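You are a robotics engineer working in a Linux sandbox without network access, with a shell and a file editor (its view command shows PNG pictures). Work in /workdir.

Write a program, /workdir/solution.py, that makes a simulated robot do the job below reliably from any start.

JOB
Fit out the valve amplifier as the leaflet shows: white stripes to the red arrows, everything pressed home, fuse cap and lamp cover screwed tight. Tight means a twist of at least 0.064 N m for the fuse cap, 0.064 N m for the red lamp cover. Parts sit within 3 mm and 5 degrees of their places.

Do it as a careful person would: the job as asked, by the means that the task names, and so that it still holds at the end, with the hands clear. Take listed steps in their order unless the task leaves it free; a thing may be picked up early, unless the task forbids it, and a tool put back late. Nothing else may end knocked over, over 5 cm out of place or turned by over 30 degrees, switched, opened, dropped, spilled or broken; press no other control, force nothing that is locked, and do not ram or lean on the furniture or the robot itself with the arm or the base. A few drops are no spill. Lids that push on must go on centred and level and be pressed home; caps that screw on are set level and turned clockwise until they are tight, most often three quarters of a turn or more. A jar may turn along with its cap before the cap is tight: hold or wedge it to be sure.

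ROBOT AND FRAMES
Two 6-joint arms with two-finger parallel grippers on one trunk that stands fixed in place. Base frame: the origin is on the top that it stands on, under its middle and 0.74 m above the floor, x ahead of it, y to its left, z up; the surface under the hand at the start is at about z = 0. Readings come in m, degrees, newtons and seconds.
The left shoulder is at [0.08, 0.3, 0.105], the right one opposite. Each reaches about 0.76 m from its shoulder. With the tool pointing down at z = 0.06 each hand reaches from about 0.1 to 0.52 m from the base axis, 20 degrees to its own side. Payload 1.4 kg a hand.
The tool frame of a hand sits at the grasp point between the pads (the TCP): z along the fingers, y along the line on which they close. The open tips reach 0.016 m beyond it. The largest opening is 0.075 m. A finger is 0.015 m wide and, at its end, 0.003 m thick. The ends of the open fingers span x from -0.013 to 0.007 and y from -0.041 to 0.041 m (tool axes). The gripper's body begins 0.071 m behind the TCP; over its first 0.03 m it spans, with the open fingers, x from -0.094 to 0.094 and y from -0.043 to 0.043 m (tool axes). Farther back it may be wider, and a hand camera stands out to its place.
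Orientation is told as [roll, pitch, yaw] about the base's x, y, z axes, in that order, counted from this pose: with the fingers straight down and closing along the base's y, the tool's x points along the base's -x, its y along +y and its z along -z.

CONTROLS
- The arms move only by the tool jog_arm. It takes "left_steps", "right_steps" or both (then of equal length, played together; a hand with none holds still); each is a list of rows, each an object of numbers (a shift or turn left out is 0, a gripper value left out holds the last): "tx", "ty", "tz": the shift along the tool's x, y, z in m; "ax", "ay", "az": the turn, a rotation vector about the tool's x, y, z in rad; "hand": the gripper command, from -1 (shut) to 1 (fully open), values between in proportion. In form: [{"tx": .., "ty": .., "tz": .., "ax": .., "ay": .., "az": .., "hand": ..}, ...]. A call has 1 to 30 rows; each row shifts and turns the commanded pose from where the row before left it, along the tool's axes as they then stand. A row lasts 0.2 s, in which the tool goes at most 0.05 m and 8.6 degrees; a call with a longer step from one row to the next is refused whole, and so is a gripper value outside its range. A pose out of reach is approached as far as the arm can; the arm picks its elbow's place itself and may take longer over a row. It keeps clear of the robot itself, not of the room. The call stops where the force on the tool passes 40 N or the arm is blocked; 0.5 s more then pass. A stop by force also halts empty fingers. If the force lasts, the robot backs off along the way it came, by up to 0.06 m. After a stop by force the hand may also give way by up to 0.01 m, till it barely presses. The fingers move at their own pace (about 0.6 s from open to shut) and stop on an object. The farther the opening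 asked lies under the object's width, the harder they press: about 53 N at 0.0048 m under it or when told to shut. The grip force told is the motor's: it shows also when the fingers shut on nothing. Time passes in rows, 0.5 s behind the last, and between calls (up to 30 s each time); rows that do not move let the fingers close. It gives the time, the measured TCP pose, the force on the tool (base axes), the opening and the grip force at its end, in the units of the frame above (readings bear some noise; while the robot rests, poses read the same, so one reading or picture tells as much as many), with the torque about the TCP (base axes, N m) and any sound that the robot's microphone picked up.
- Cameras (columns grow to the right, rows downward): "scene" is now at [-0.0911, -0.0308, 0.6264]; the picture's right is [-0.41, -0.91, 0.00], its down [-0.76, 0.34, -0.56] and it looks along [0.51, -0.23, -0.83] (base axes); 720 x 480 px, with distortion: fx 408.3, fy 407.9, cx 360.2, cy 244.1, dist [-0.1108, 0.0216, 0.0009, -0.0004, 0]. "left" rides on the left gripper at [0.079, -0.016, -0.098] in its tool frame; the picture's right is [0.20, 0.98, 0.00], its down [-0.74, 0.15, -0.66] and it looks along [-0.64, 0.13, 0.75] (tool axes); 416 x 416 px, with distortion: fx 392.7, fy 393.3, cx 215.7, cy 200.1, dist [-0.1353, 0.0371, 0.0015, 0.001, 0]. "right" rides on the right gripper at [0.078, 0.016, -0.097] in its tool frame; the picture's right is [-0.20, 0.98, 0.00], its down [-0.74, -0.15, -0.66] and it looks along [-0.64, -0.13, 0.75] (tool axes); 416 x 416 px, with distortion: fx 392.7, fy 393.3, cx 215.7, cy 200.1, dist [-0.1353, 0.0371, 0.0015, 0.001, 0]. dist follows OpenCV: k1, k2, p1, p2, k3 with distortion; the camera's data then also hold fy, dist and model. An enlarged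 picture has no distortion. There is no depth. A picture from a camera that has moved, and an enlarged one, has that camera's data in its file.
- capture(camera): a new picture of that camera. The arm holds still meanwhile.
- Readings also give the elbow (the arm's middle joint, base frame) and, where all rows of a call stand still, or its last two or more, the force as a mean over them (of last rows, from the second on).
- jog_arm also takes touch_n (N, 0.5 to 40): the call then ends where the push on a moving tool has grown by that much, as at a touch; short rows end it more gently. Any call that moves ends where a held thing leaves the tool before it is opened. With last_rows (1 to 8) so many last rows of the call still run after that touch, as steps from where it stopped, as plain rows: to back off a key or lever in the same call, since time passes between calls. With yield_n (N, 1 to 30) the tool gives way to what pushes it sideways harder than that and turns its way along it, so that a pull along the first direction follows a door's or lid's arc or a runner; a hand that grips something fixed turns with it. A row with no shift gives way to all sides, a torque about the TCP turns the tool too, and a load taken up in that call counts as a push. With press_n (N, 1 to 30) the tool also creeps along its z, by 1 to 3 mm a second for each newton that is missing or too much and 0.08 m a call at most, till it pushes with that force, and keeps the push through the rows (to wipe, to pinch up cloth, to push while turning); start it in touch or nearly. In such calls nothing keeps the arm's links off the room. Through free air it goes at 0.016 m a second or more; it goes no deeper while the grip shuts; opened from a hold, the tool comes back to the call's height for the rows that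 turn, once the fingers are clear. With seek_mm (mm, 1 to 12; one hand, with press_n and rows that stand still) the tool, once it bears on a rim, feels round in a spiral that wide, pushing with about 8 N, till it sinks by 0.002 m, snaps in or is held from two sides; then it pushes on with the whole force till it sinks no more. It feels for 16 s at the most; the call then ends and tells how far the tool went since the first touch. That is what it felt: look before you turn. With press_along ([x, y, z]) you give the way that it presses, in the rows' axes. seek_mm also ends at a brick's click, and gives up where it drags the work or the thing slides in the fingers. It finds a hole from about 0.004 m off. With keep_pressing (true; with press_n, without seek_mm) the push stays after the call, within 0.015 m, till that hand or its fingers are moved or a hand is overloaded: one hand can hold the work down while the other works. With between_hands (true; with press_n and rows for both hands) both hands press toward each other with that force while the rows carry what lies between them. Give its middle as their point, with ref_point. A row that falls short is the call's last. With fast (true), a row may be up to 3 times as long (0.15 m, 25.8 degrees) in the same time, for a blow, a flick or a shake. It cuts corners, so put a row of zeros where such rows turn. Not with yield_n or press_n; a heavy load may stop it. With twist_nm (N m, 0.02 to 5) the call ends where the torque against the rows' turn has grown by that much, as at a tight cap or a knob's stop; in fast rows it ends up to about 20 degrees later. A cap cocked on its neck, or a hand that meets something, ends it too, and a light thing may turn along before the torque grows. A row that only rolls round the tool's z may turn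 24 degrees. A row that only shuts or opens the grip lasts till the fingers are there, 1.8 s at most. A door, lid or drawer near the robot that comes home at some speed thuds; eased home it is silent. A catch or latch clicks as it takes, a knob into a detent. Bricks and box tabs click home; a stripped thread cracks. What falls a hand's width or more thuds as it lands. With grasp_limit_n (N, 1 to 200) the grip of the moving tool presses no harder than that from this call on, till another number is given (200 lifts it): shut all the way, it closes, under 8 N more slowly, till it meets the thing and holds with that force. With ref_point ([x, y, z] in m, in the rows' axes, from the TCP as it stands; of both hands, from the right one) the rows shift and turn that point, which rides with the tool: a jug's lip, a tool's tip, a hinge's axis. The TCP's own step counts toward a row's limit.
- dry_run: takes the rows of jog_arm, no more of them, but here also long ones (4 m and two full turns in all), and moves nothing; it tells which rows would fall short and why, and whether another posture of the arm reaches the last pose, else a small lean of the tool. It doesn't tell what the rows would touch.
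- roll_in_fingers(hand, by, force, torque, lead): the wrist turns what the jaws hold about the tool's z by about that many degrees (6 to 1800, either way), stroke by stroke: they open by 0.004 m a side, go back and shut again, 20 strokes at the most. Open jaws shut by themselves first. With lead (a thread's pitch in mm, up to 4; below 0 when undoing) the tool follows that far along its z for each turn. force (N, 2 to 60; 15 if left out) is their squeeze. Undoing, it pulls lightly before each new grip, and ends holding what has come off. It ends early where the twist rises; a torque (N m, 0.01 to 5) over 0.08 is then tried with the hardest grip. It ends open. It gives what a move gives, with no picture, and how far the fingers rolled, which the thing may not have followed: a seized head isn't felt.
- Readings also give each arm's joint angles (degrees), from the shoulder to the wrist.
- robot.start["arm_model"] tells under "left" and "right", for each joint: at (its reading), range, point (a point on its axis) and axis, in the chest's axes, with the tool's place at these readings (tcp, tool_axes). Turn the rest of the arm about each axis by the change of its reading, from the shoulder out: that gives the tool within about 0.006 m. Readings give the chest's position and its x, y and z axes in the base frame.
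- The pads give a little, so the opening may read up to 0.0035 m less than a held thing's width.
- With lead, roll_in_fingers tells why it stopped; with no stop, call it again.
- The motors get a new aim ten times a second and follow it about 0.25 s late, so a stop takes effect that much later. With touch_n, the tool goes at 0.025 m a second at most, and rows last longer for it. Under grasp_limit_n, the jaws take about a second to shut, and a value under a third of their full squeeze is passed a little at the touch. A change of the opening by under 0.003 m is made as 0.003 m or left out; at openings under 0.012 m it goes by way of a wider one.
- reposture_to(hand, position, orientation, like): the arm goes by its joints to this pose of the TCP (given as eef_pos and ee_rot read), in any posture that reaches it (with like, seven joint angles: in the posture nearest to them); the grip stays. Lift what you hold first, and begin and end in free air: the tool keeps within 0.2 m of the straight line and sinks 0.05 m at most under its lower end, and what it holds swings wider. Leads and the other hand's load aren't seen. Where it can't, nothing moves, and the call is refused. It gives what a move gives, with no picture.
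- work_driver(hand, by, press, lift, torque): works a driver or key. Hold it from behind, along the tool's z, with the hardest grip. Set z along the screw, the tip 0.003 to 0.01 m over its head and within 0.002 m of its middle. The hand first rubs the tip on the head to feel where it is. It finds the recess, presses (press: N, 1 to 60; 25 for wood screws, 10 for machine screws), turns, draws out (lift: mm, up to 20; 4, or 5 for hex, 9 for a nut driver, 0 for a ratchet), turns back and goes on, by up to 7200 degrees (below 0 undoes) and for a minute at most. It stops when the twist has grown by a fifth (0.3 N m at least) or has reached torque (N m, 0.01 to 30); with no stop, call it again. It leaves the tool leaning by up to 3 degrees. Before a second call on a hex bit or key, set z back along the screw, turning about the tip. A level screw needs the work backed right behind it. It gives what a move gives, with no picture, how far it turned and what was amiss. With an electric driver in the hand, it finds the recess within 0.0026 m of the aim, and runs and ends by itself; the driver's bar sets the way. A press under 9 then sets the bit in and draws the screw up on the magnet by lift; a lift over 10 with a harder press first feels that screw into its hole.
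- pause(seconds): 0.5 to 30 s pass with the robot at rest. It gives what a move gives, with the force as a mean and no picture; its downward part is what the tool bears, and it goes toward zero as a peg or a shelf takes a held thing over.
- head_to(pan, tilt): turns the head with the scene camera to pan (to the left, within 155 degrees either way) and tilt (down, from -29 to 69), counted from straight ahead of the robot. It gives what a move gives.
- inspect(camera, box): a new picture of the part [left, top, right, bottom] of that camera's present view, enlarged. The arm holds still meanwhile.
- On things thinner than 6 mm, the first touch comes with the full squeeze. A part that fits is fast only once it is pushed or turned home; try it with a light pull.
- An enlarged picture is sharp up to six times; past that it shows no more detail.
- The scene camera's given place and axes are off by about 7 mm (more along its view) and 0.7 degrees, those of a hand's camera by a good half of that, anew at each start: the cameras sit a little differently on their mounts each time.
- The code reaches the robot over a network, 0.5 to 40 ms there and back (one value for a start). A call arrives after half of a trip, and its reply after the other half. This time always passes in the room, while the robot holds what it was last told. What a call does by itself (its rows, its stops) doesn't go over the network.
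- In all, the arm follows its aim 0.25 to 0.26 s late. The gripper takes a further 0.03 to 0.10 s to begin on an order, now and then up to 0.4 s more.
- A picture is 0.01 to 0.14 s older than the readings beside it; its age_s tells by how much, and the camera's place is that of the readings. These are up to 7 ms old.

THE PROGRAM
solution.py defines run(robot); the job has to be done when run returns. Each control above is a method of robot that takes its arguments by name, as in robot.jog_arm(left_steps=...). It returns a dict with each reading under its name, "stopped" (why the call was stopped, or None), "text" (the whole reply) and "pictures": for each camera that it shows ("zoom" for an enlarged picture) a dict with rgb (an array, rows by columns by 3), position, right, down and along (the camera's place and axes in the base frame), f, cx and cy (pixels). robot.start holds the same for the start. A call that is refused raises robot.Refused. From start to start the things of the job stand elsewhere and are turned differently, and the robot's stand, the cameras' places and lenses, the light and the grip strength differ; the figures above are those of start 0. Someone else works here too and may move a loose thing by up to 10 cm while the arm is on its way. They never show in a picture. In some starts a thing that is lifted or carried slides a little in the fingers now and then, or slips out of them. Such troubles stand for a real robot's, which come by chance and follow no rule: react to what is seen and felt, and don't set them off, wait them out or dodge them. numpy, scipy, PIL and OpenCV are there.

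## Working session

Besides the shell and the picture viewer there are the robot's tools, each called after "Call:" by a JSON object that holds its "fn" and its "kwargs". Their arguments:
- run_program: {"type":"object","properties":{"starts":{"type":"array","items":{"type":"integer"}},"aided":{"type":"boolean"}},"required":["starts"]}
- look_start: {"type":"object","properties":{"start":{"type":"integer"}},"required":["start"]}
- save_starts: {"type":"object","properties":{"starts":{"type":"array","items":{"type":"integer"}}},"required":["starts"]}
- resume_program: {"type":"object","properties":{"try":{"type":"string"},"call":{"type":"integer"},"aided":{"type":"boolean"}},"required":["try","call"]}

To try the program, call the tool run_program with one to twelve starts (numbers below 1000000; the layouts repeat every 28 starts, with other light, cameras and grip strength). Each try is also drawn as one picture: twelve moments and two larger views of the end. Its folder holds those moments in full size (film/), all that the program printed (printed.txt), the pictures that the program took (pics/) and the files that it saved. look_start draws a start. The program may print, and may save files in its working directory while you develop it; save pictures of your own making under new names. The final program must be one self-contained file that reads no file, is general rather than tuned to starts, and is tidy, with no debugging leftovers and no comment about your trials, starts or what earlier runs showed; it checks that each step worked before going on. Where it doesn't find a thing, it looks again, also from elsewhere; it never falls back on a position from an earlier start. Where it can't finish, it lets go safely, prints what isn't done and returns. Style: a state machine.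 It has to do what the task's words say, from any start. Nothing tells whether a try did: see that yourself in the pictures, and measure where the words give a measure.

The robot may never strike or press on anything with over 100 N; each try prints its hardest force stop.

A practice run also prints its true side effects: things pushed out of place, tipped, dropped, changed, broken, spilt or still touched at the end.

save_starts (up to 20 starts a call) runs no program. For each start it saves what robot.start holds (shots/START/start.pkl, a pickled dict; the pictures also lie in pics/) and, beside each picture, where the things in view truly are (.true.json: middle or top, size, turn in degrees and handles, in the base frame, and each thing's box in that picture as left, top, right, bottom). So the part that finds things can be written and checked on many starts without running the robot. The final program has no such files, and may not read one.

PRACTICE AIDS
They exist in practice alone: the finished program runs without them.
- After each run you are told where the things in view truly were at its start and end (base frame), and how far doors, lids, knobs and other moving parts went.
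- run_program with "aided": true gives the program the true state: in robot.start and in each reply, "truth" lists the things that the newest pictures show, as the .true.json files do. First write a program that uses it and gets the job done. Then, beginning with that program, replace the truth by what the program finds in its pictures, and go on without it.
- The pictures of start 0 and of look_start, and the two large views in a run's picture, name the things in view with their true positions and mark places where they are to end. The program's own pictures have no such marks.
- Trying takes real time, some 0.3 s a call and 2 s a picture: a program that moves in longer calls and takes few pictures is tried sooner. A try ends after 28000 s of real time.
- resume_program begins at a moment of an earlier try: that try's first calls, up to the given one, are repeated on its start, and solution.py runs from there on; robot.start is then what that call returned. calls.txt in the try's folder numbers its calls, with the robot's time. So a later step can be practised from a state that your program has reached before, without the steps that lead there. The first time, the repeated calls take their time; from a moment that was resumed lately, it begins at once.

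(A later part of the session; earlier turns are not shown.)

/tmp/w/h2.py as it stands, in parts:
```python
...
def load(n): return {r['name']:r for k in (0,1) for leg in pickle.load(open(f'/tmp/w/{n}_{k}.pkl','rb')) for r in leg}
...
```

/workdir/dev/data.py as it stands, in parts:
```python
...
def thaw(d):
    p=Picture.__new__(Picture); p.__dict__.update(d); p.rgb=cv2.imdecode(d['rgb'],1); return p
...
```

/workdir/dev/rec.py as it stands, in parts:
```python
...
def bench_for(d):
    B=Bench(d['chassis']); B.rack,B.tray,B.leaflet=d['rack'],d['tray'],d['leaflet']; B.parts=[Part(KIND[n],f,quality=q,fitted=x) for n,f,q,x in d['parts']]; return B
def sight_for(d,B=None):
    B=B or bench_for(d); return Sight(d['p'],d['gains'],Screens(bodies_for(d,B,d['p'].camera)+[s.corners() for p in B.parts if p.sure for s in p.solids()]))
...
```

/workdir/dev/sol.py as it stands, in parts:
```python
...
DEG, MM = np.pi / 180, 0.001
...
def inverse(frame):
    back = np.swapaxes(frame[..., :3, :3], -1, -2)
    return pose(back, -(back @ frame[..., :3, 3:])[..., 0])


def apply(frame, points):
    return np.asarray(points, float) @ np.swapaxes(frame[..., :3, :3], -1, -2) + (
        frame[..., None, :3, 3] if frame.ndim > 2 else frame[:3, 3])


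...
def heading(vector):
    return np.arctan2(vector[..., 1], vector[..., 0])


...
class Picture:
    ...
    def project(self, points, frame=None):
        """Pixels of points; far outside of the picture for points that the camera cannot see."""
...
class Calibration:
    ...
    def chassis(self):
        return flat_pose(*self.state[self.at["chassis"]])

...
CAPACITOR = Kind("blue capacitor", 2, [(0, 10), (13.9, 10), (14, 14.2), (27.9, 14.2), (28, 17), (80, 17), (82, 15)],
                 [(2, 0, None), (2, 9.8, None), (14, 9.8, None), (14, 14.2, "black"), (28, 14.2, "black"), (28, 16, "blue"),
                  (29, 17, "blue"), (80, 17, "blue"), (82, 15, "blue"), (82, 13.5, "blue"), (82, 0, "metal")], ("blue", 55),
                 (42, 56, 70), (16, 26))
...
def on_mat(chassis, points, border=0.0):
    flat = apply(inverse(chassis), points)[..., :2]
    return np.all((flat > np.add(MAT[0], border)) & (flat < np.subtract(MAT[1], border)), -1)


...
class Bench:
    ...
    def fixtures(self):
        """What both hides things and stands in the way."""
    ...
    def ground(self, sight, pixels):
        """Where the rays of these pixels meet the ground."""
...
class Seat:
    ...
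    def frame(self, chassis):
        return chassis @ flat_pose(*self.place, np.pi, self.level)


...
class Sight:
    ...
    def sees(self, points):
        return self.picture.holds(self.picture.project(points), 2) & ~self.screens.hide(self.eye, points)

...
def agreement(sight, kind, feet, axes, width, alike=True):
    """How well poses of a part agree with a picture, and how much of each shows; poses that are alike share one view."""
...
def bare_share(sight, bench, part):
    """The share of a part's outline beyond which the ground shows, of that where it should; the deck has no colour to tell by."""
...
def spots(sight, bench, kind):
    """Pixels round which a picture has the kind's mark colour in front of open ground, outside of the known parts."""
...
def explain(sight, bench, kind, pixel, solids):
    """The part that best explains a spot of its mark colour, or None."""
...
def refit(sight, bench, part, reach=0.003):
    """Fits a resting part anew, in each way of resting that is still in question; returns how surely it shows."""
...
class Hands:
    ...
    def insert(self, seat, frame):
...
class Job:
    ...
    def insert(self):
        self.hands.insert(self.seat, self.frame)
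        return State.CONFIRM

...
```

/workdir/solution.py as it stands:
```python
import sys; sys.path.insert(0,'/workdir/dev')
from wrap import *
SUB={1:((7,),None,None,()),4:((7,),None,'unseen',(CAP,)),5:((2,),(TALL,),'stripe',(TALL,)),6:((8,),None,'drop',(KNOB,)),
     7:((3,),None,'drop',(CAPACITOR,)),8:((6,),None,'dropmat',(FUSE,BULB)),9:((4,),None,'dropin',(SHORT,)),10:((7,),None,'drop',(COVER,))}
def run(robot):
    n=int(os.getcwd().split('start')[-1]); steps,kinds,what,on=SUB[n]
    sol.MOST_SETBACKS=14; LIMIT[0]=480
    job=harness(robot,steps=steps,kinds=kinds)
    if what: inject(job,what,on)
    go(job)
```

View /tmp/a.png

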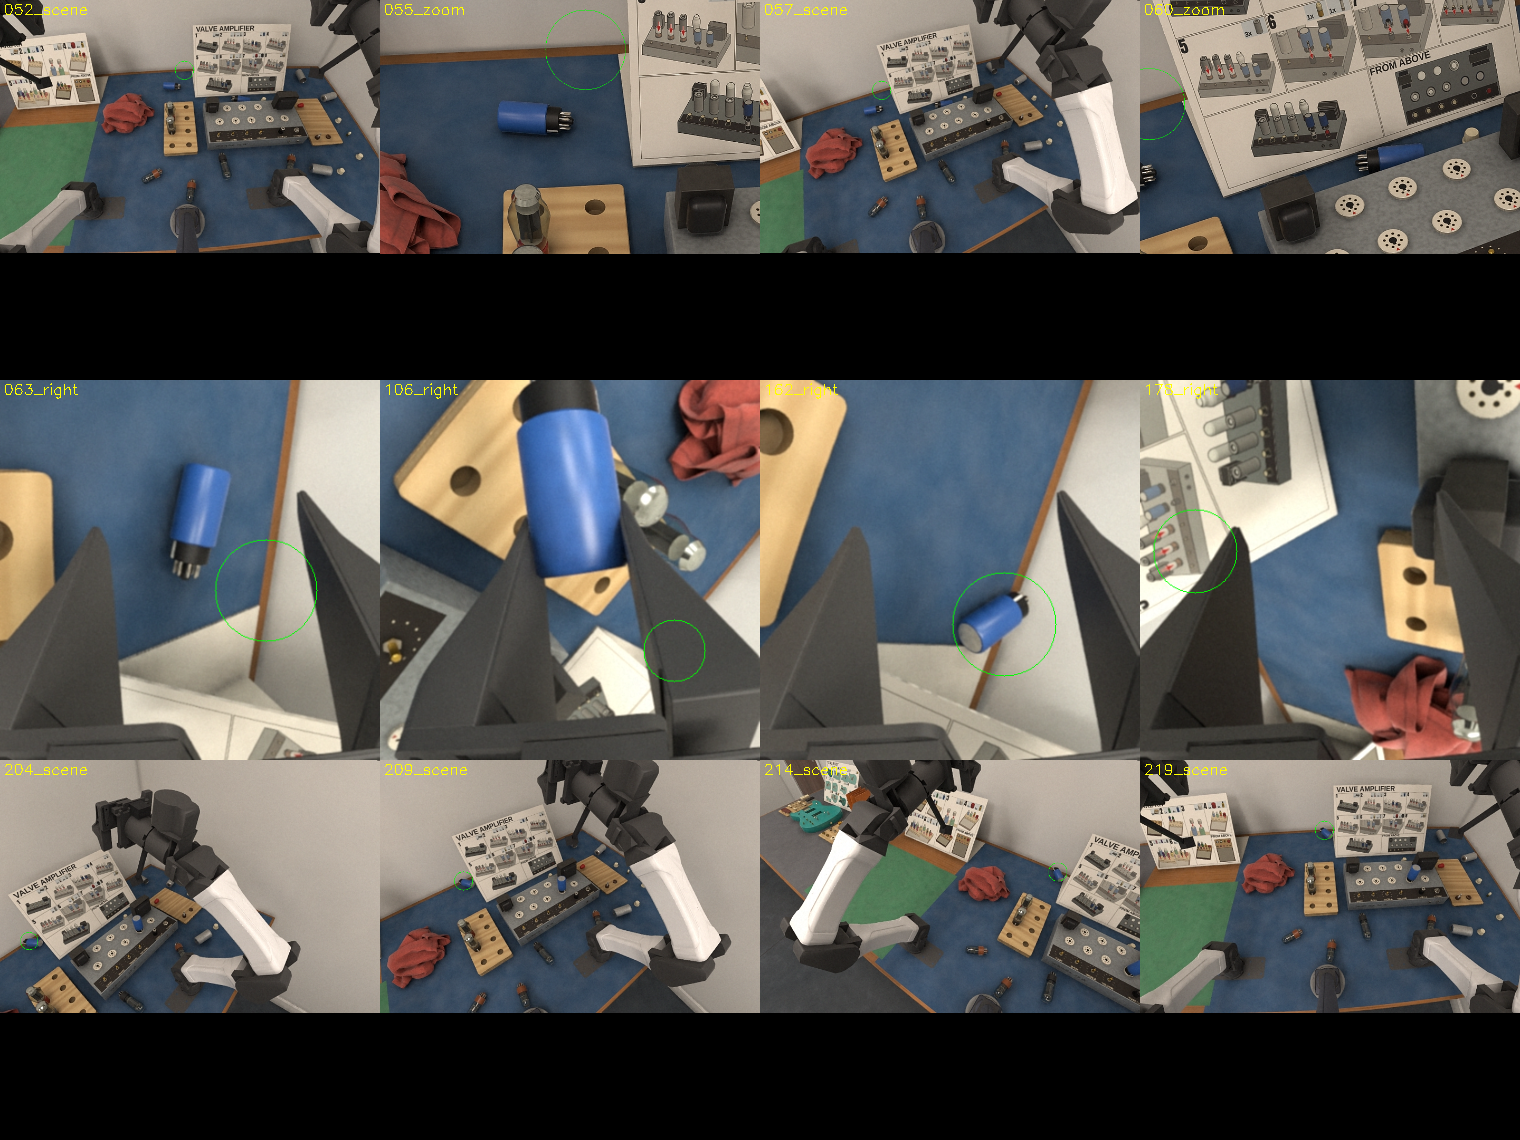

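```bash
cd /workdir; cat > /tmp/w/f1.py <<'EOF'
import sys; sys.path.insert(0,'/workdir/dev')
from rec import *
import sol
d=pickle.load(open(f'/workdir/runs/039_start7/m/018.pkl','rb')); d['p']=thaw(d['pic']); d['name']='x'
B=bench_for(d); s=sight_for(d,B); K=CAPACITOR
print('chassis',B.chassis[:3,3]*1000,'leaflet',apply(inverse(B.chassis),B.leaflet[:3,3])*1000)
px=s.picture.project(np.array([.691,-.027,.017])); print(px, spots(s,B,K))
pl=B.ground(s,px[None]); print(apply(inverse(B.chassis),pl)*1000,on_mat(B.chassis,pl),s.sees(pl))
solids=B.fixtures()
for p in [px,px+(-8,8),px+(-15,10)]:
    part=explain(s,B,K,p,solids)
    if part: print(apply(inverse(B.chassis),part.middle)*1000,heading(part.frame[:3,2])/DEG,'q',part.quality,'bare',bare_share(s,B,part),agreement(s,K,part.frame[None,:3,3],part.frame[None,:3,2],.0008),refit(s,B,part))
    else: print(None)
EOF
python /tmp/w/f1.py
```

```text
chassis [ 350.2 -267.7    0. ] leaflet [189.6   3.5   0. ]
[251.8 281.6] []
[[372.  225.3   1. ]] [ True] [ True]
[330. 236.  17.] 38.472388907890114 q 0.10468488954721877 bare 0.37306052 (array([0.3], dtype=float32), array([1.])) 0.1242440429783092
[329.9 235.6  17. ] 37.65134529310808 q 0.10872178499390373 bare 0.37493607 (array([0.3], dtype=float32), array([1.])) 0.12361100410397696
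[328.5 236.5  17. ] 35.16123397354279 q 0.12411908395163351 bare 0.3786871 (array([0.4], dtype=float32), array([1.])) 0.13984046694785562
```

```bash
cd /workdir; ls; wc -l src/*; ls runs | tail -20; cat build.sh; cp -r src bak/src_1735
```

```text
bak
build.sh
dev
mont.py
pics
runs
shots
solution.py
src
start0
   202 src/10_geometry.py
   346 src/20_calibration.py
   241 src/30_rig.py
   249 src/40_space.py
   357 src/50_parts.py
   403 src/60_vision.py
   214 src/65_edges.py
   367 src/70_plan.py
   346 src/80_eyes.py
   327 src/85_hands.py
   333 src/90_job.py
  3385 total
034_start4
035_start0
035_start1
035_start2
035_start4
036_start0
036_start1
036_start2
037_start0
037_start1
038_start0
038_start1
039_start1
039_start10
039_start4
039_start5
039_start6
039_start7
039_start8
039_start9
#!/bin/bash
# build.sh            -> pure solution.py ;  build.sh dev/xxx.py -> dev wrapper as solution.py
cd /workdir; cat src/*.py > dev/sol.py
if [ -n "$1" ]; then cp $1 solution.py; else cp dev/sol.py solution.py; fi
```

```bash
cd /workdir; cat src/60_vision.py
```

```text
# ----------------------------------------------------------------------------
# Finding the parts in pictures
# ----------------------------------------------------------------------------

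PALETTE = {
    "mat": [(40, 56, 79), (30, 43, 62), (58, 82, 116)],
    "dim": [(23, 31, 42), (14, 20, 28)],
    "wood": [(132, 112, 84), (85, 71, 52), (170, 146, 110)],
    "blue": [(37, 62, 115), (19, 35, 72), (55, 92, 170), (85, 118, 190)],
    "black": [(22, 22, 24), (10, 10, 11), (33, 34, 36), (30, 27, 23)],
    "brown": [(84, 54, 42), (52, 33, 25), (115, 76, 58)],
    "red": [(110, 36, 35), (62, 14, 14), (150, 55, 53), (92, 22, 22)],
    "cloth": [(114, 56, 54), (70, 33, 32)],
    "cream": [(125, 122, 112), (88, 86, 78), (185, 181, 168)],
    "metal": [(98, 100, 105), (150, 153, 160), (215, 218, 228)],
    "smoke": [(51, 56, 62), (62, 62, 64)],
    "brass": [(44, 43, 21), (95, 65, 20)],
}
BLENDS = {"grey": ("black", "smoke", "metal"), "inside": ("black", "smoke"), "dark": ("red", "black", "brown"),
          "pale": ("cream", "metal"), "steel": ("cream", "metal", "smoke"), "glass": ("dim", "wood"),
          "ground": ("mat", "dim", "wood")}
COLOURS = list(PALETTE) + list(BLENDS)
VIEW_STEP, FACE_SAMPLES, EDGE_SAMPLES = 10 * DEG, 110, 130
LEAST_MATCH, DOUBTFUL = 0.2, 0.7
END_ON = np.cos(27 * DEG)


def colour_place(rgb):
    """Coordinates in which shading moves a colour little."""
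    log = np.log(np.asarray(rgb, np.float32) + 8)
    return np.stack([log[..., 0] - log[..., 1], log[..., 2] - log[..., 1], 0.25 * log.mean(-1)], -1) / 0.06


@functools.cache
def colour_table():
    """For each colour of 64 steps a channel, how much it is of each named colour (0 to 255)."""
    places = colour_place(np.indices((64, 64, 64)).reshape(3, -1).T * 4 + 2)
    misses = np.array([np.min([np.sum((places - shade) ** 2, 1) for shade in colour_place(shades)], 0) for shades in PALETTE.values()])
    shares = np.exp((misses.min(0) - misses) / (2 + misses.min(0)))
    shares = dict(zip(PALETTE, shares / shares.sum(0)))
    return np.array([255 * sum(shares[name] for name in BLENDS.get(colour, [colour])) for colour in COLOURS]).astype(np.uint8)


def white_balance(picture, chassis, screens):
    """Gains that give the mat its own colour, or None where too little of it shows."""
    pixels = np.stack(np.meshgrid(*[np.linspace(4, size - 5, 30) for size in picture.size]), -1).reshape(-1, 2)
    places = picture.on_level(pixels, 0.001)
    bare = (picture.rays(pixels)[:, 2] < 0) & on_mat(chassis, places) & ~screens.hide(picture.frame[:3, 3], places)
    colours = sample(cv2.blur(picture.rgb, (7, 7)), pixels[bare]).astype(float)
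    blueness = colour_place(colours) @ (-1, 1, 0)
    colours = colours[(blueness > 5) & (blueness < 14)]
    return np.divide(PALETTE["mat"][0], np.median(colours, axis=0)) if len(colours) > 60 else None


class Sight:
    """A picture sorted by colour, with the known things that stand in its way."""

    def __init__(self, picture, gains, screens):
        self.picture, self.screens = picture, screens
        self.rgb = cv2.GaussianBlur(picture.rgb * np.float32(gains), (0, 0), 0.7)
        steps = np.minimum(self.rgb, 255).astype(np.int32) >> 2
        self.shares = colour_table()[:, steps @ (4096, 64, 1)].reshape(-1, picture.size[0])
        self.tones = np.sqrt(self.rgb)

    @property
    def eye(self):
        return self.picture.frame[:3, 3]

    def layer(self, colour):
        height = self.picture.size[1]
        return self.shares[COLOURS.index(colour) * height:][:height]

    def share(self, pixels, colours):
        """How much the pixels are of these colours, which are given by their numbers."""
        inside = np.clip(pixels, 0, self.picture.size - 1)
        inside[..., 1] += colours * self.picture.size[1]
        return sample(self.shares, inside) / np.float32(255)

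    def sees(self, points):
        return self.picture.holds(self.picture.project(points), 2) & ~self.screens.hide(self.eye, points)

    def edge_scores(self, points, outward, colours, width):
        """How clearly a colour ends at these points."""
        step = outward * max(width, 1.3 * self.picture.scale_at(points.reshape(-1, 3)[0]))
        inner, outer = self.picture.project(points - step), self.picture.project(points + step)
        contrast = np.linalg.norm(sample(self.tones, inner) - sample(self.tones, outer), axis=-1)
        inner_share = self.share(inner, colours)
        return 0.5 * (inner_share - self.share(outer, colours)) + 0.5 * np.tanh(contrast / 2.5) * (0.4 + 0.6 * inner_share)


@functools.cache
def part_view(kind, step):
    """Samples of a part as seen from its +x side, at so many steps from its axis.

    Each row holds a point, the outward way there and the colour's number; first come samples of faces, then of edges.
    """
    cell = kind.length / 200
    rings = []
    for (z0, r0, _), (z1, r1, colour) in zip(kind.look, kind.look[1:]):
        if colour is None and z1 < z0:
            continue
        count = 2 + int(np.hypot(z1 - z0, r1 - r0) * MM / cell * 1.5)
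        rings += [(z * MM, r * MM, COLOURS.index(colour) if colour else -1) for z, r in np.linspace((z0, r0), (z1, r1), count)]
    z, radius, colours = np.array(rings).T[..., None]
    around = np.linspace(0, 2 * np.pi, int(10 * kind.radius / cell))
    table = np.stack(np.broadcast_arrays(radius * np.cos(around), radius * np.sin(around), z, colours), -1).reshape(-1, 4)
    axes = axis_turn(1, step * VIEW_STEP)
    seen = table[:, :3] @ axes
    order = np.argsort(seen[:, 2] - (table[:, 3] == COLOURS.index("glass")), kind="stable")
    cells = np.round((seen[order, :2] - seen[:, :2].min(0)) / cell).astype(int) + 6
    index = np.full(cells.max(0) + 7, -1)
    index[cells[:, 0], cells[:, 1]] = order
    labels = np.where(index < 0, -2, table[index, 3])
    faces, edges = [], []
    for colour in np.unique(labels[labels >= 0]):
        patch = cv2.medianBlur((labels == colour).astype(np.uint8), 3)
        rim = (patch > cv2.erode(patch, np.ones((3, 3)))) & (labels == colour)
        rim &= cv2.dilate((labels == -1).astype(np.uint8), np.ones((5, 5))) == 0
        slope = unit(-np.stack(np.gradient(cv2.GaussianBlur(patch.astype(np.float32), (0, 0), 2)), -1)) @ axes.T[:2]
        faces.append(np.insert(table[index[labels == colour]], [3, 3, 3], 0, axis=1))
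        edges.append(np.column_stack([table[index[rim], :3] + 0.4 * cell * slope[rim], slope[rim], table[index[rim], 3]]))
    chance, faces, edges = np.random.default_rng(step), np.concatenate(faces), np.concatenate(edges)
    return np.concatenate([chance.choice(rows, count, replace=len(rows) < count)
                           for rows, count in ((faces, FACE_SAMPLES), (edges if len(edges) else faces, EDGE_SAMPLES))])


def agreement(sight, kind, feet, axes, width, alike=True):
    """How well poses of a part agree with a picture, and how much of each shows; poses that are alike share one view."""
    toward = unit(sight.eye - feet - axes * kind.length / 2)
    side = unit(np.cross(axes, toward))
    steps = np.round(np.arccos(np.clip(np.sum(toward * axes, -1), -1, 1)) / VIEW_STEP).astype(int)
    view = np.array([part_view(kind, step) for step in (steps[:1] if alike else steps)])
    turns = np.stack([np.cross(side, axes), side, axes], -2)
    points, colours = feet[:, None] + view[..., :3] @ turns, view[..., 6]
    faces, edges = np.s_[:, :FACE_SAMPLES], np.s_[:, FACE_SAMPLES:]
    shows = sight.sees(points[:len(view)])
    face_scores = (1.5 * sight.share(sight.picture.project(points[faces]), colours[faces]) - 0.5) * shows[faces]
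    edge_scores = sight.edge_scores(points[edges], view[edges][..., 3:6] @ turns, colours[edges], width) * shows[edges]
    return 0.4 * face_scores.mean(1) + 0.6 * edge_scores.mean(1), 0.4 * shows[faces].mean(1) + 0.6 * shows[edges].mean(1)


def climb(score, spread, rounds=7, count=70):
    """The offsets that score best, by drawing ever closer round the best so far; the score is also told how close."""
    chance, best, scatter = np.random.default_rng(0), np.zeros(len(spread)), np.diag(spread)
    for turn in range(rounds):
        draws = chance.normal(size=(count // 2, len(best))) @ scatter
        draws = best + np.concatenate([0 * draws[:1], draws, -draws])
        leaders = draws[np.argsort(-score(draws, 0.6 ** turn))[:count // 8]]
        best = leaders.mean(0)
        scatter = np.linalg.cholesky(0.6 * np.atleast_2d(np.cov(leaders.T)) + np.diag(np.square(spread)) * (0.45 * 0.6 ** turn) ** 2).T
    return best


def fit_part(sights, kind, poses, spread, reach, rounds=7):
    """The best foot and axis among those that a function makes of offsets."""
    def score(offsets, closeness):
        feet, axes = poses(offsets)
        stray = 0.002 * np.sum((offsets / spread) ** 2, 1)
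        return sum(agreement(sight, kind, feet, axes, reach * closeness)[0] for sight in sights) - stray

    feet, axes = poses(climb(score, spread, rounds)[None])
    return feet[0], axes[0]


def fit_resting(sights, bench, kind, foot, axis, reach):
    """Fits a part that stands or lies about there."""
    middle = foot + axis * kind.length / 2
    if abs(axis[2]) > 0.8:
        def poses(offsets):
            return foot + np.pad(offsets, ((0, 0), (0, 1))), np.tile(axis, (len(offsets), 1))
        return fit_part(sights, kind, poses, [reach, reach], reach / 2)

    def poses(offsets):
        return bench.laid(kind, middle + offsets * (1, 1, 0), heading(axis) + offsets[:, 2])
    return fit_part(sights, kind, poses, [reach, reach, 2.5 * reach / kind.length], reach / 2)


def bare_share(sight, bench, part):
    """The share of a part's outline beyond which the ground shows, of that where it should; the deck has no colour to tell by."""
    pixels = sight.picture.project(part.corners())
    if pixels.min() < -2000:
        return 0.0
    outline = pixels[ConvexHull(pixels).vertices]
    lengths = np.cumsum(np.linalg.norm(outline - np.roll(outline, 1, 0), axis=1))
    outline = np.column_stack([np.interp(np.arange(40) / 40 * lengths[-1], lengths, row, period=lengths[-1]) for row in outline.T])
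    outline += unit(outline - pixels.mean(0)) * 0.004 / sight.picture.scale_at(part.middle)
    places = bench.ground(sight, outline)
    shares = np.maximum(sight.share(outline, COLOURS.index("ground")), places[:, 2] > DECK_Z)[sight.sees(places)]
    return (shares.sum() + 2) / (len(shares) + 6)


def quality_of(sight, bench, part):
    """How surely a picture shows this part: it has to match, to be mostly in view and to stand out from the ground."""
    score, shown = agreement(sight, part.kind, part.frame[None, :3, 3], part.frame[None, :3, 2], 0.0008)
    return float(score[0] / max(shown[0], 0.8) * np.clip((bare_share(sight, bench, part) - 0.2) / 0.55, 0, 1))


def spots(sight, bench, kind):
    """Pixels round which a picture has the kind's mark colour in front of open ground, outside of the known parts."""
    picture, layer = sight.picture, sight.layer(kind.mark[0]).astype(np.float32)
    for outline in (picture.project(part.corners()) for part in bench.parts if part.sure):
        if outline.min() > -2000:
            cv2.fillConvexPoly(layer, cv2.convexHull(np.round(outline).astype(np.int32)), 0)
    level = picture.on_level(picture.size / 2, kind.radius)[0]
    size = max(3, int(0.8 * min(kind.radius, 0.011) / min(picture.scale_at(level), 0.002)) | 1)
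    patches = cv2.GaussianBlur(layer, (0, 0), size / 2.5) + cv2.GaussianBlur(layer, (0, 0), size) / 2
    rows, columns = np.nonzero((patches == cv2.dilate(patches, np.ones((2 * size + 1, 2 * size + 1)))) & (patches > 140))
    pixels = np.column_stack([columns, rows]).astype(float)
    pixels = pixels[picture.holds(pixels, 1.5 * size)]
    if not len(pixels):
        return pixels
    places = bench.ground(sight, pixels)
    ring = circle(16) @ picture.frame[:3, :3].T
    around = picture.project(places[:, None] + ring * (kind.radius + min(kind.length / 2, 0.018)))
    bare = (sight.share(around, COLOURS.index("ground")).mean(1) > 0.15) | (places[:, 2] > DECK_Z) & (kind is not FUSE)
    return pixels[(picture.rays(pixels)[:, 2] < 0) & on_mat(bench.chassis, places) & sight.sees(places) & bare]


def likelihood(kind, feet, axes):
    """A penalty for ways of resting that a part would hardly come to."""
    upright, lying = axes[..., 2] > 0.8, abs(axes[..., 2]) <= 0.8
    if kind.stripe:
        usual = lying | upright & (feet[..., 2] > 0.004)
    else:
        usual = upright if kind in STANDERS else lying
    return np.where(usual, 0.0, -0.12)


def explain(sight, bench, kind, pixel, solids):
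    """The part that best explains a spot of its mark colour, or None."""
    mark, level = kind.mark[1] * MM, circle(24)
    tops = np.array([DECK_Z] if bench.ground(sight, pixel[None])[0, 2] > DECK_Z else [0.0, TRAY_TOP, RACK_TOP])
    places = np.concatenate([sight.picture.on_level(pixel, kind.radius + top) for top in tops])
    misfits = abs(bench.level_at(places) - tops)
    places = places[misfits == misfits.min()]
    slides = (-0.026, -0.013, 0, 0.013, 0.026) if kind in (SHIELD, CAPACITOR) else (0,)
    middles = np.concatenate([place + level * (kind.length / 2 - mark + slide) for place in places for slide in slides])
    feet, axes = bench.laid(kind, middles, np.resize(heading(level), len(middles)))
    for upright in (True, False) if kind in (SHIELD, KNOB, CAPACITOR, CAP) else (True,):
        for height in (mark - kind.length / 4, mark, mark + kind.length / 4):
            ground = bench.stood(kind, sight.picture.on_level(pixel, tops[0] + height)[0])[0][2]
            foot, axis = bench.stood(kind, sight.picture.on_level(pixel, ground + height)[0], upright)
            feet, axes = np.vstack([feet, foot]), np.vstack([axes, axis])
    scores, shown = agreement(sight, kind, feet, axes, 0.25 * kind.radius, alike=False)
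    cores = feet[:, None] + axes[:, None] * np.array([0.35, 0.5, 0.8])[:, None] * kind.length
    scores += likelihood(kind, feet, axes)
    scores[(gaps(solids, cores, 0.4 * kind.radius, floor=False) < 0) | (shown < 0.4)] = -1
    fits = []
    while len(fits) < 3 and scores.max() > max([0.2] + [0.6 * part.quality for part in fits]):
        best = np.argmax(scores)
        foot, axis = fit_resting([sight], bench, kind, feet[best], axes[best], 0.3 * kind.radius + 0.001)
        fits.append(Part(kind, resting_frame(foot, axis)))
        fits[-1].quality = quality_of(sight, bench, fits[-1]) + likelihood(kind, foot, axis)
        scores[axes @ axes[best] > 0.8] = -1
    return max(fits, key=lambda part: part.quality, default=None)


def overlap(first, second):
    cores = first.point(np.array([0.2, 0.5, 0.8]) * first.kind.length)
    return gaps(second.solids(), cores, 0.5 * first.kind.radius, floor=False) < 0


def find_parts(sights, bench, kinds):
    """Parts of these kinds that show and do not overlap, best first."""
    solids, found = bench.fixtures() + [solid for part in bench.parts if part.sure for solid in part.solids()], []
    for kind in kinds:
        seeds = [(sight, pixel) for sight in sights for pixel in spots(sight, bench, kind)]
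        for sight, pixel in sorted(seeds, key=lambda seed: np.max(abs(seed[1] / seed[0].picture.size - 0.5))):
            sure = [solid for part in found if part.quality > part.kind.least + 0.05 for solid in part.solids()]
            ray = np.linspace(*bench.ground(sight, pixel[None]), *sight.picture.on_level(pixel, 0.1), 30)
            if gaps(sure, ray, 0.002, floor=False) > 0:
                part = explain(sight, bench, kind, pixel, solids)
                if part and part.quality > LEAST_MATCH:
                    part.quality = min(refit(sight, bench, part, 0.1 * kind.radius + 0.0012), 2.2 * part.quality)
                    if part.quality > DOUBTFUL * kind.least:
                        found.append(part)
    kept = []
    for part in sorted(found, key=lambda part: -part.quality / part.kind.least * part.kind.length ** 0.3):
        if not any(overlap(part, other) or overlap(other, part) for other in kept):
            kept.append(part)
    return kept


def study(sight, part):
    """Learns what a picture tells of a valve's stripe or of a shield's closed end."""
    if part.kind.stripe:
        find_stripe(sight, part)
    if part.kind is SHIELD and not part.oriented:
        find_closed_end(sight, part)


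def find_stripe(sight, part):
    """Turns a valve's frame to its stripe, or to where that can still be; returns whether it shows."""
    ring, step = circle(len(STRIPE_ANGLES)) @ part.frame[:3, :3].T, STRIPE_ANGLES[1]
    points = part.point(np.linspace(*part.kind.stripe, 9) * MM)[:, None] + 0.0143 * ring
    shows = sight.sees(points)
    if part.kind is CAPACITOR:
        shows &= ~Screens([part.solids()[1].corners()]).hide(sight.eye, points)
    facing = np.where(shows.sum(0) >= 4, ring @ unit(sight.eye - points.mean((0, 1))), 0.0)
    white = sample(sight.rgb, sight.picture.project(points)).min(-1)
    ridges = np.ma.median(np.ma.array(white - np.maximum(np.roll(white, 4, 1), np.roll(white, -4, 1)), mask=~shows), 0).filled(0)
    ridges = np.where(facing > 0.25, ridges, 0.0)
    best = np.argmax(ridges)
    found = ridges[best] > 30
    if found:
        offsets = np.arange(-4, 5)
        weights = np.maximum(ridges.take(best + offsets, mode="wrap") - ridges[best] / 3, 0)
        turn, part.stripe_seen = best + offsets @ weights / weights.sum(), True
        part.no_stripe[:] = False
    else:
        bare = facing > 0.45
        part.no_stripe = bare if np.all(part.no_stripe | bare) else part.no_stripe | bare
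        turn = 0
        if part.no_stripe[0]:
            apart = abs(wrap(STRIPE_ANGLES[:, None] - STRIPE_ANGLES[part.no_stripe])).min(1)
            turn, part.stripe_seen = np.argmax(apart), False
            part.no_stripe = np.roll(part.no_stripe, -turn)
    part.frame = part.frame @ spun(turn * step)
    return found


def find_closed_end(sight, part):
    """Puts a shield the right way round if its nearer end shows: the closed one has a small hole."""
    facing = unit(sight.eye - part.middle) @ part.frame[:3, 2]
    face = part.frame @ pose(place=(0, 0, SHIELD.length * (facing > 0)))
    if abs(facing) < 0.35 or not sight.sees(apply(face, 0.011 * circle(8) + 0.001 * np.sign(facing) * UP)).all():
        return
    centres = level_grid((-0.008, 0.008), (-0.008, 0.008), 0.0, 0.0007).reshape(-1, 1, 3)
    rings = [sample(sight.tones, sight.picture.project(apply(face, centres + radius * circle(20)))) for radius in (0.0038, 0.0061, 0.0087, 0.011)]
    inner, rim, outer = np.linalg.norm(np.diff(rings, axis=0), axis=-1)
    hole = np.percentile(rim - np.maximum(inner, outer), 35, axis=1).max()
    if not 0.2 < hole < 0.5:
        if (hole > 0.3) != (facing > 0):
            part.move_to(part.point(SHIELD.length), -part.frame[:3, 2])
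        part.oriented = True


def rack_holes(sight, rack, reach=0.024):
    """The holes of the rack that show within a reach of where they are expected, and their pixels."""
    picture, step = sight.picture, 0.0008
    grid = level_grid((-0.14, 0.14), (-0.08, 0.08), RACK_TOP, step)
    red = sample(sight.rgb[..., 0], picture.project(apply(rack, grid))) + 1
    wood = cv2.morphologyEx(red, cv2.MORPH_CLOSE, cv2.getStructuringElement(cv2.MORPH_ELLIPSE, (37, 37)))
    drawing = pattern(0.0145, step, 1, [(0, 0, 0.0105, 0)])
    match = cv2.matchTemplate(np.pad(np.clip(red / wood, 0.65, 0.9), len(drawing) // 2, mode="edge"), drawing, cv2.TM_CCOEFF_NORMED)
    holes, pixels = [], []
    for hole in np.insert(RACK_HOLES, 2, RACK_TOP, axis=1):
        score, cell = peak_of(np.where(np.linalg.norm(grid - hole, axis=-1) < reach + 0.003, match, -1)) or (0, np.zeros(2))
        centre = grid[0, 0] + np.append(cell, 0) * step
        rim = picture.project(apply(rack, centre + 0.011 * circle(12)))
        if score > 0.9 and np.linalg.norm(centre - hole) < reach and picture.holds(rim, 0).all():
            holes.append(hole)
            pixels.append(picture.project(apply(rack, centre)))
    return np.reshape(holes, (-1, 3)), np.reshape(pixels, (-1, 2))


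def find_fuse(sights, bench):
    """The fuse where it stands in one of the tray's stands, or None."""
    found = []
    for foot, sight in itertools.product(apply(bench.tray, np.insert(FUSE_STANDS, 2, TRAY_TOP, axis=1)), sights):
        if sight.sees(foot + 0.025 * UP):
            fuse = Part(FUSE, pose(place=foot))
            fuse.quality = refit(sight, bench, fuse)
            found.append(fuse)
    return max((fuse for fuse in found if fuse.quality > DOUBTFUL * FUSE.least), key=lambda fuse: fuse.quality, default=None)


def fit_outline(sights, frame, corners_for, colour):
    """Shifts and turns a flat-standing thing until its outline, which depends on the eye, meets the pictures."""
    shares = np.linspace(0.06, 0.94, 24)[:, None, None]

    def score(offsets, closeness):
        frames = frame @ pose(axis_turn(2, offsets[:, 2]), offsets * (1, 1, 0))
        total = 0
        for sight in sights:
            starts, ends, outward = corners_for(apply(inverse(frame), sight.eye))
            points = apply(frames, (starts + shares * (ends - starts)).reshape(-1, 3))
            shows = sight.sees(points[0])
            if shows.any():
                ways = np.tile(outward, (len(shares), 1))[shows] @ frame[:3, :3].T
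                total = total + sight.edge_scores(points[:, shows], ways, COLOURS.index(colour), 0.02 * closeness).sum(1)
        return total - 0.01 * np.sum(offsets ** 2, 1)

    return frame @ flat_pose(*climb(score, [0.018, 0.018, 3 * DEG], 9))


def board_outline(half, top):
    def corners_for(eye):
        outward = np.array([(1, 0, 0), (0, 1, 0), (-1, 0, 0), (0, -1, 0)])
        middles, sideways = outward * (*half, 0), np.cross(UP, outward) * (*half, 0)
        middles[:, 2] = np.where(np.sum((eye - middles) * outward, 1) > 0, 0, top)
        return middles - sideways, middles + sideways, outward
    return corners_for


def leaflet_outline(eye):
    rise = axis_turn(1, LEAFLET_LEAN)[:, 2]
    left, right = np.array([0, LEAFLET_HALF, 0]), np.array([0, -LEAFLET_HALF, 0])
    top = rise * LEAFLET_HEIGHT
    return (np.array([left, right, left, left + top]), np.array([left + top, right + top, right, right + top]),
            np.array([(0, 1, 0), (0, -1, 0), -rise, rise]))
```

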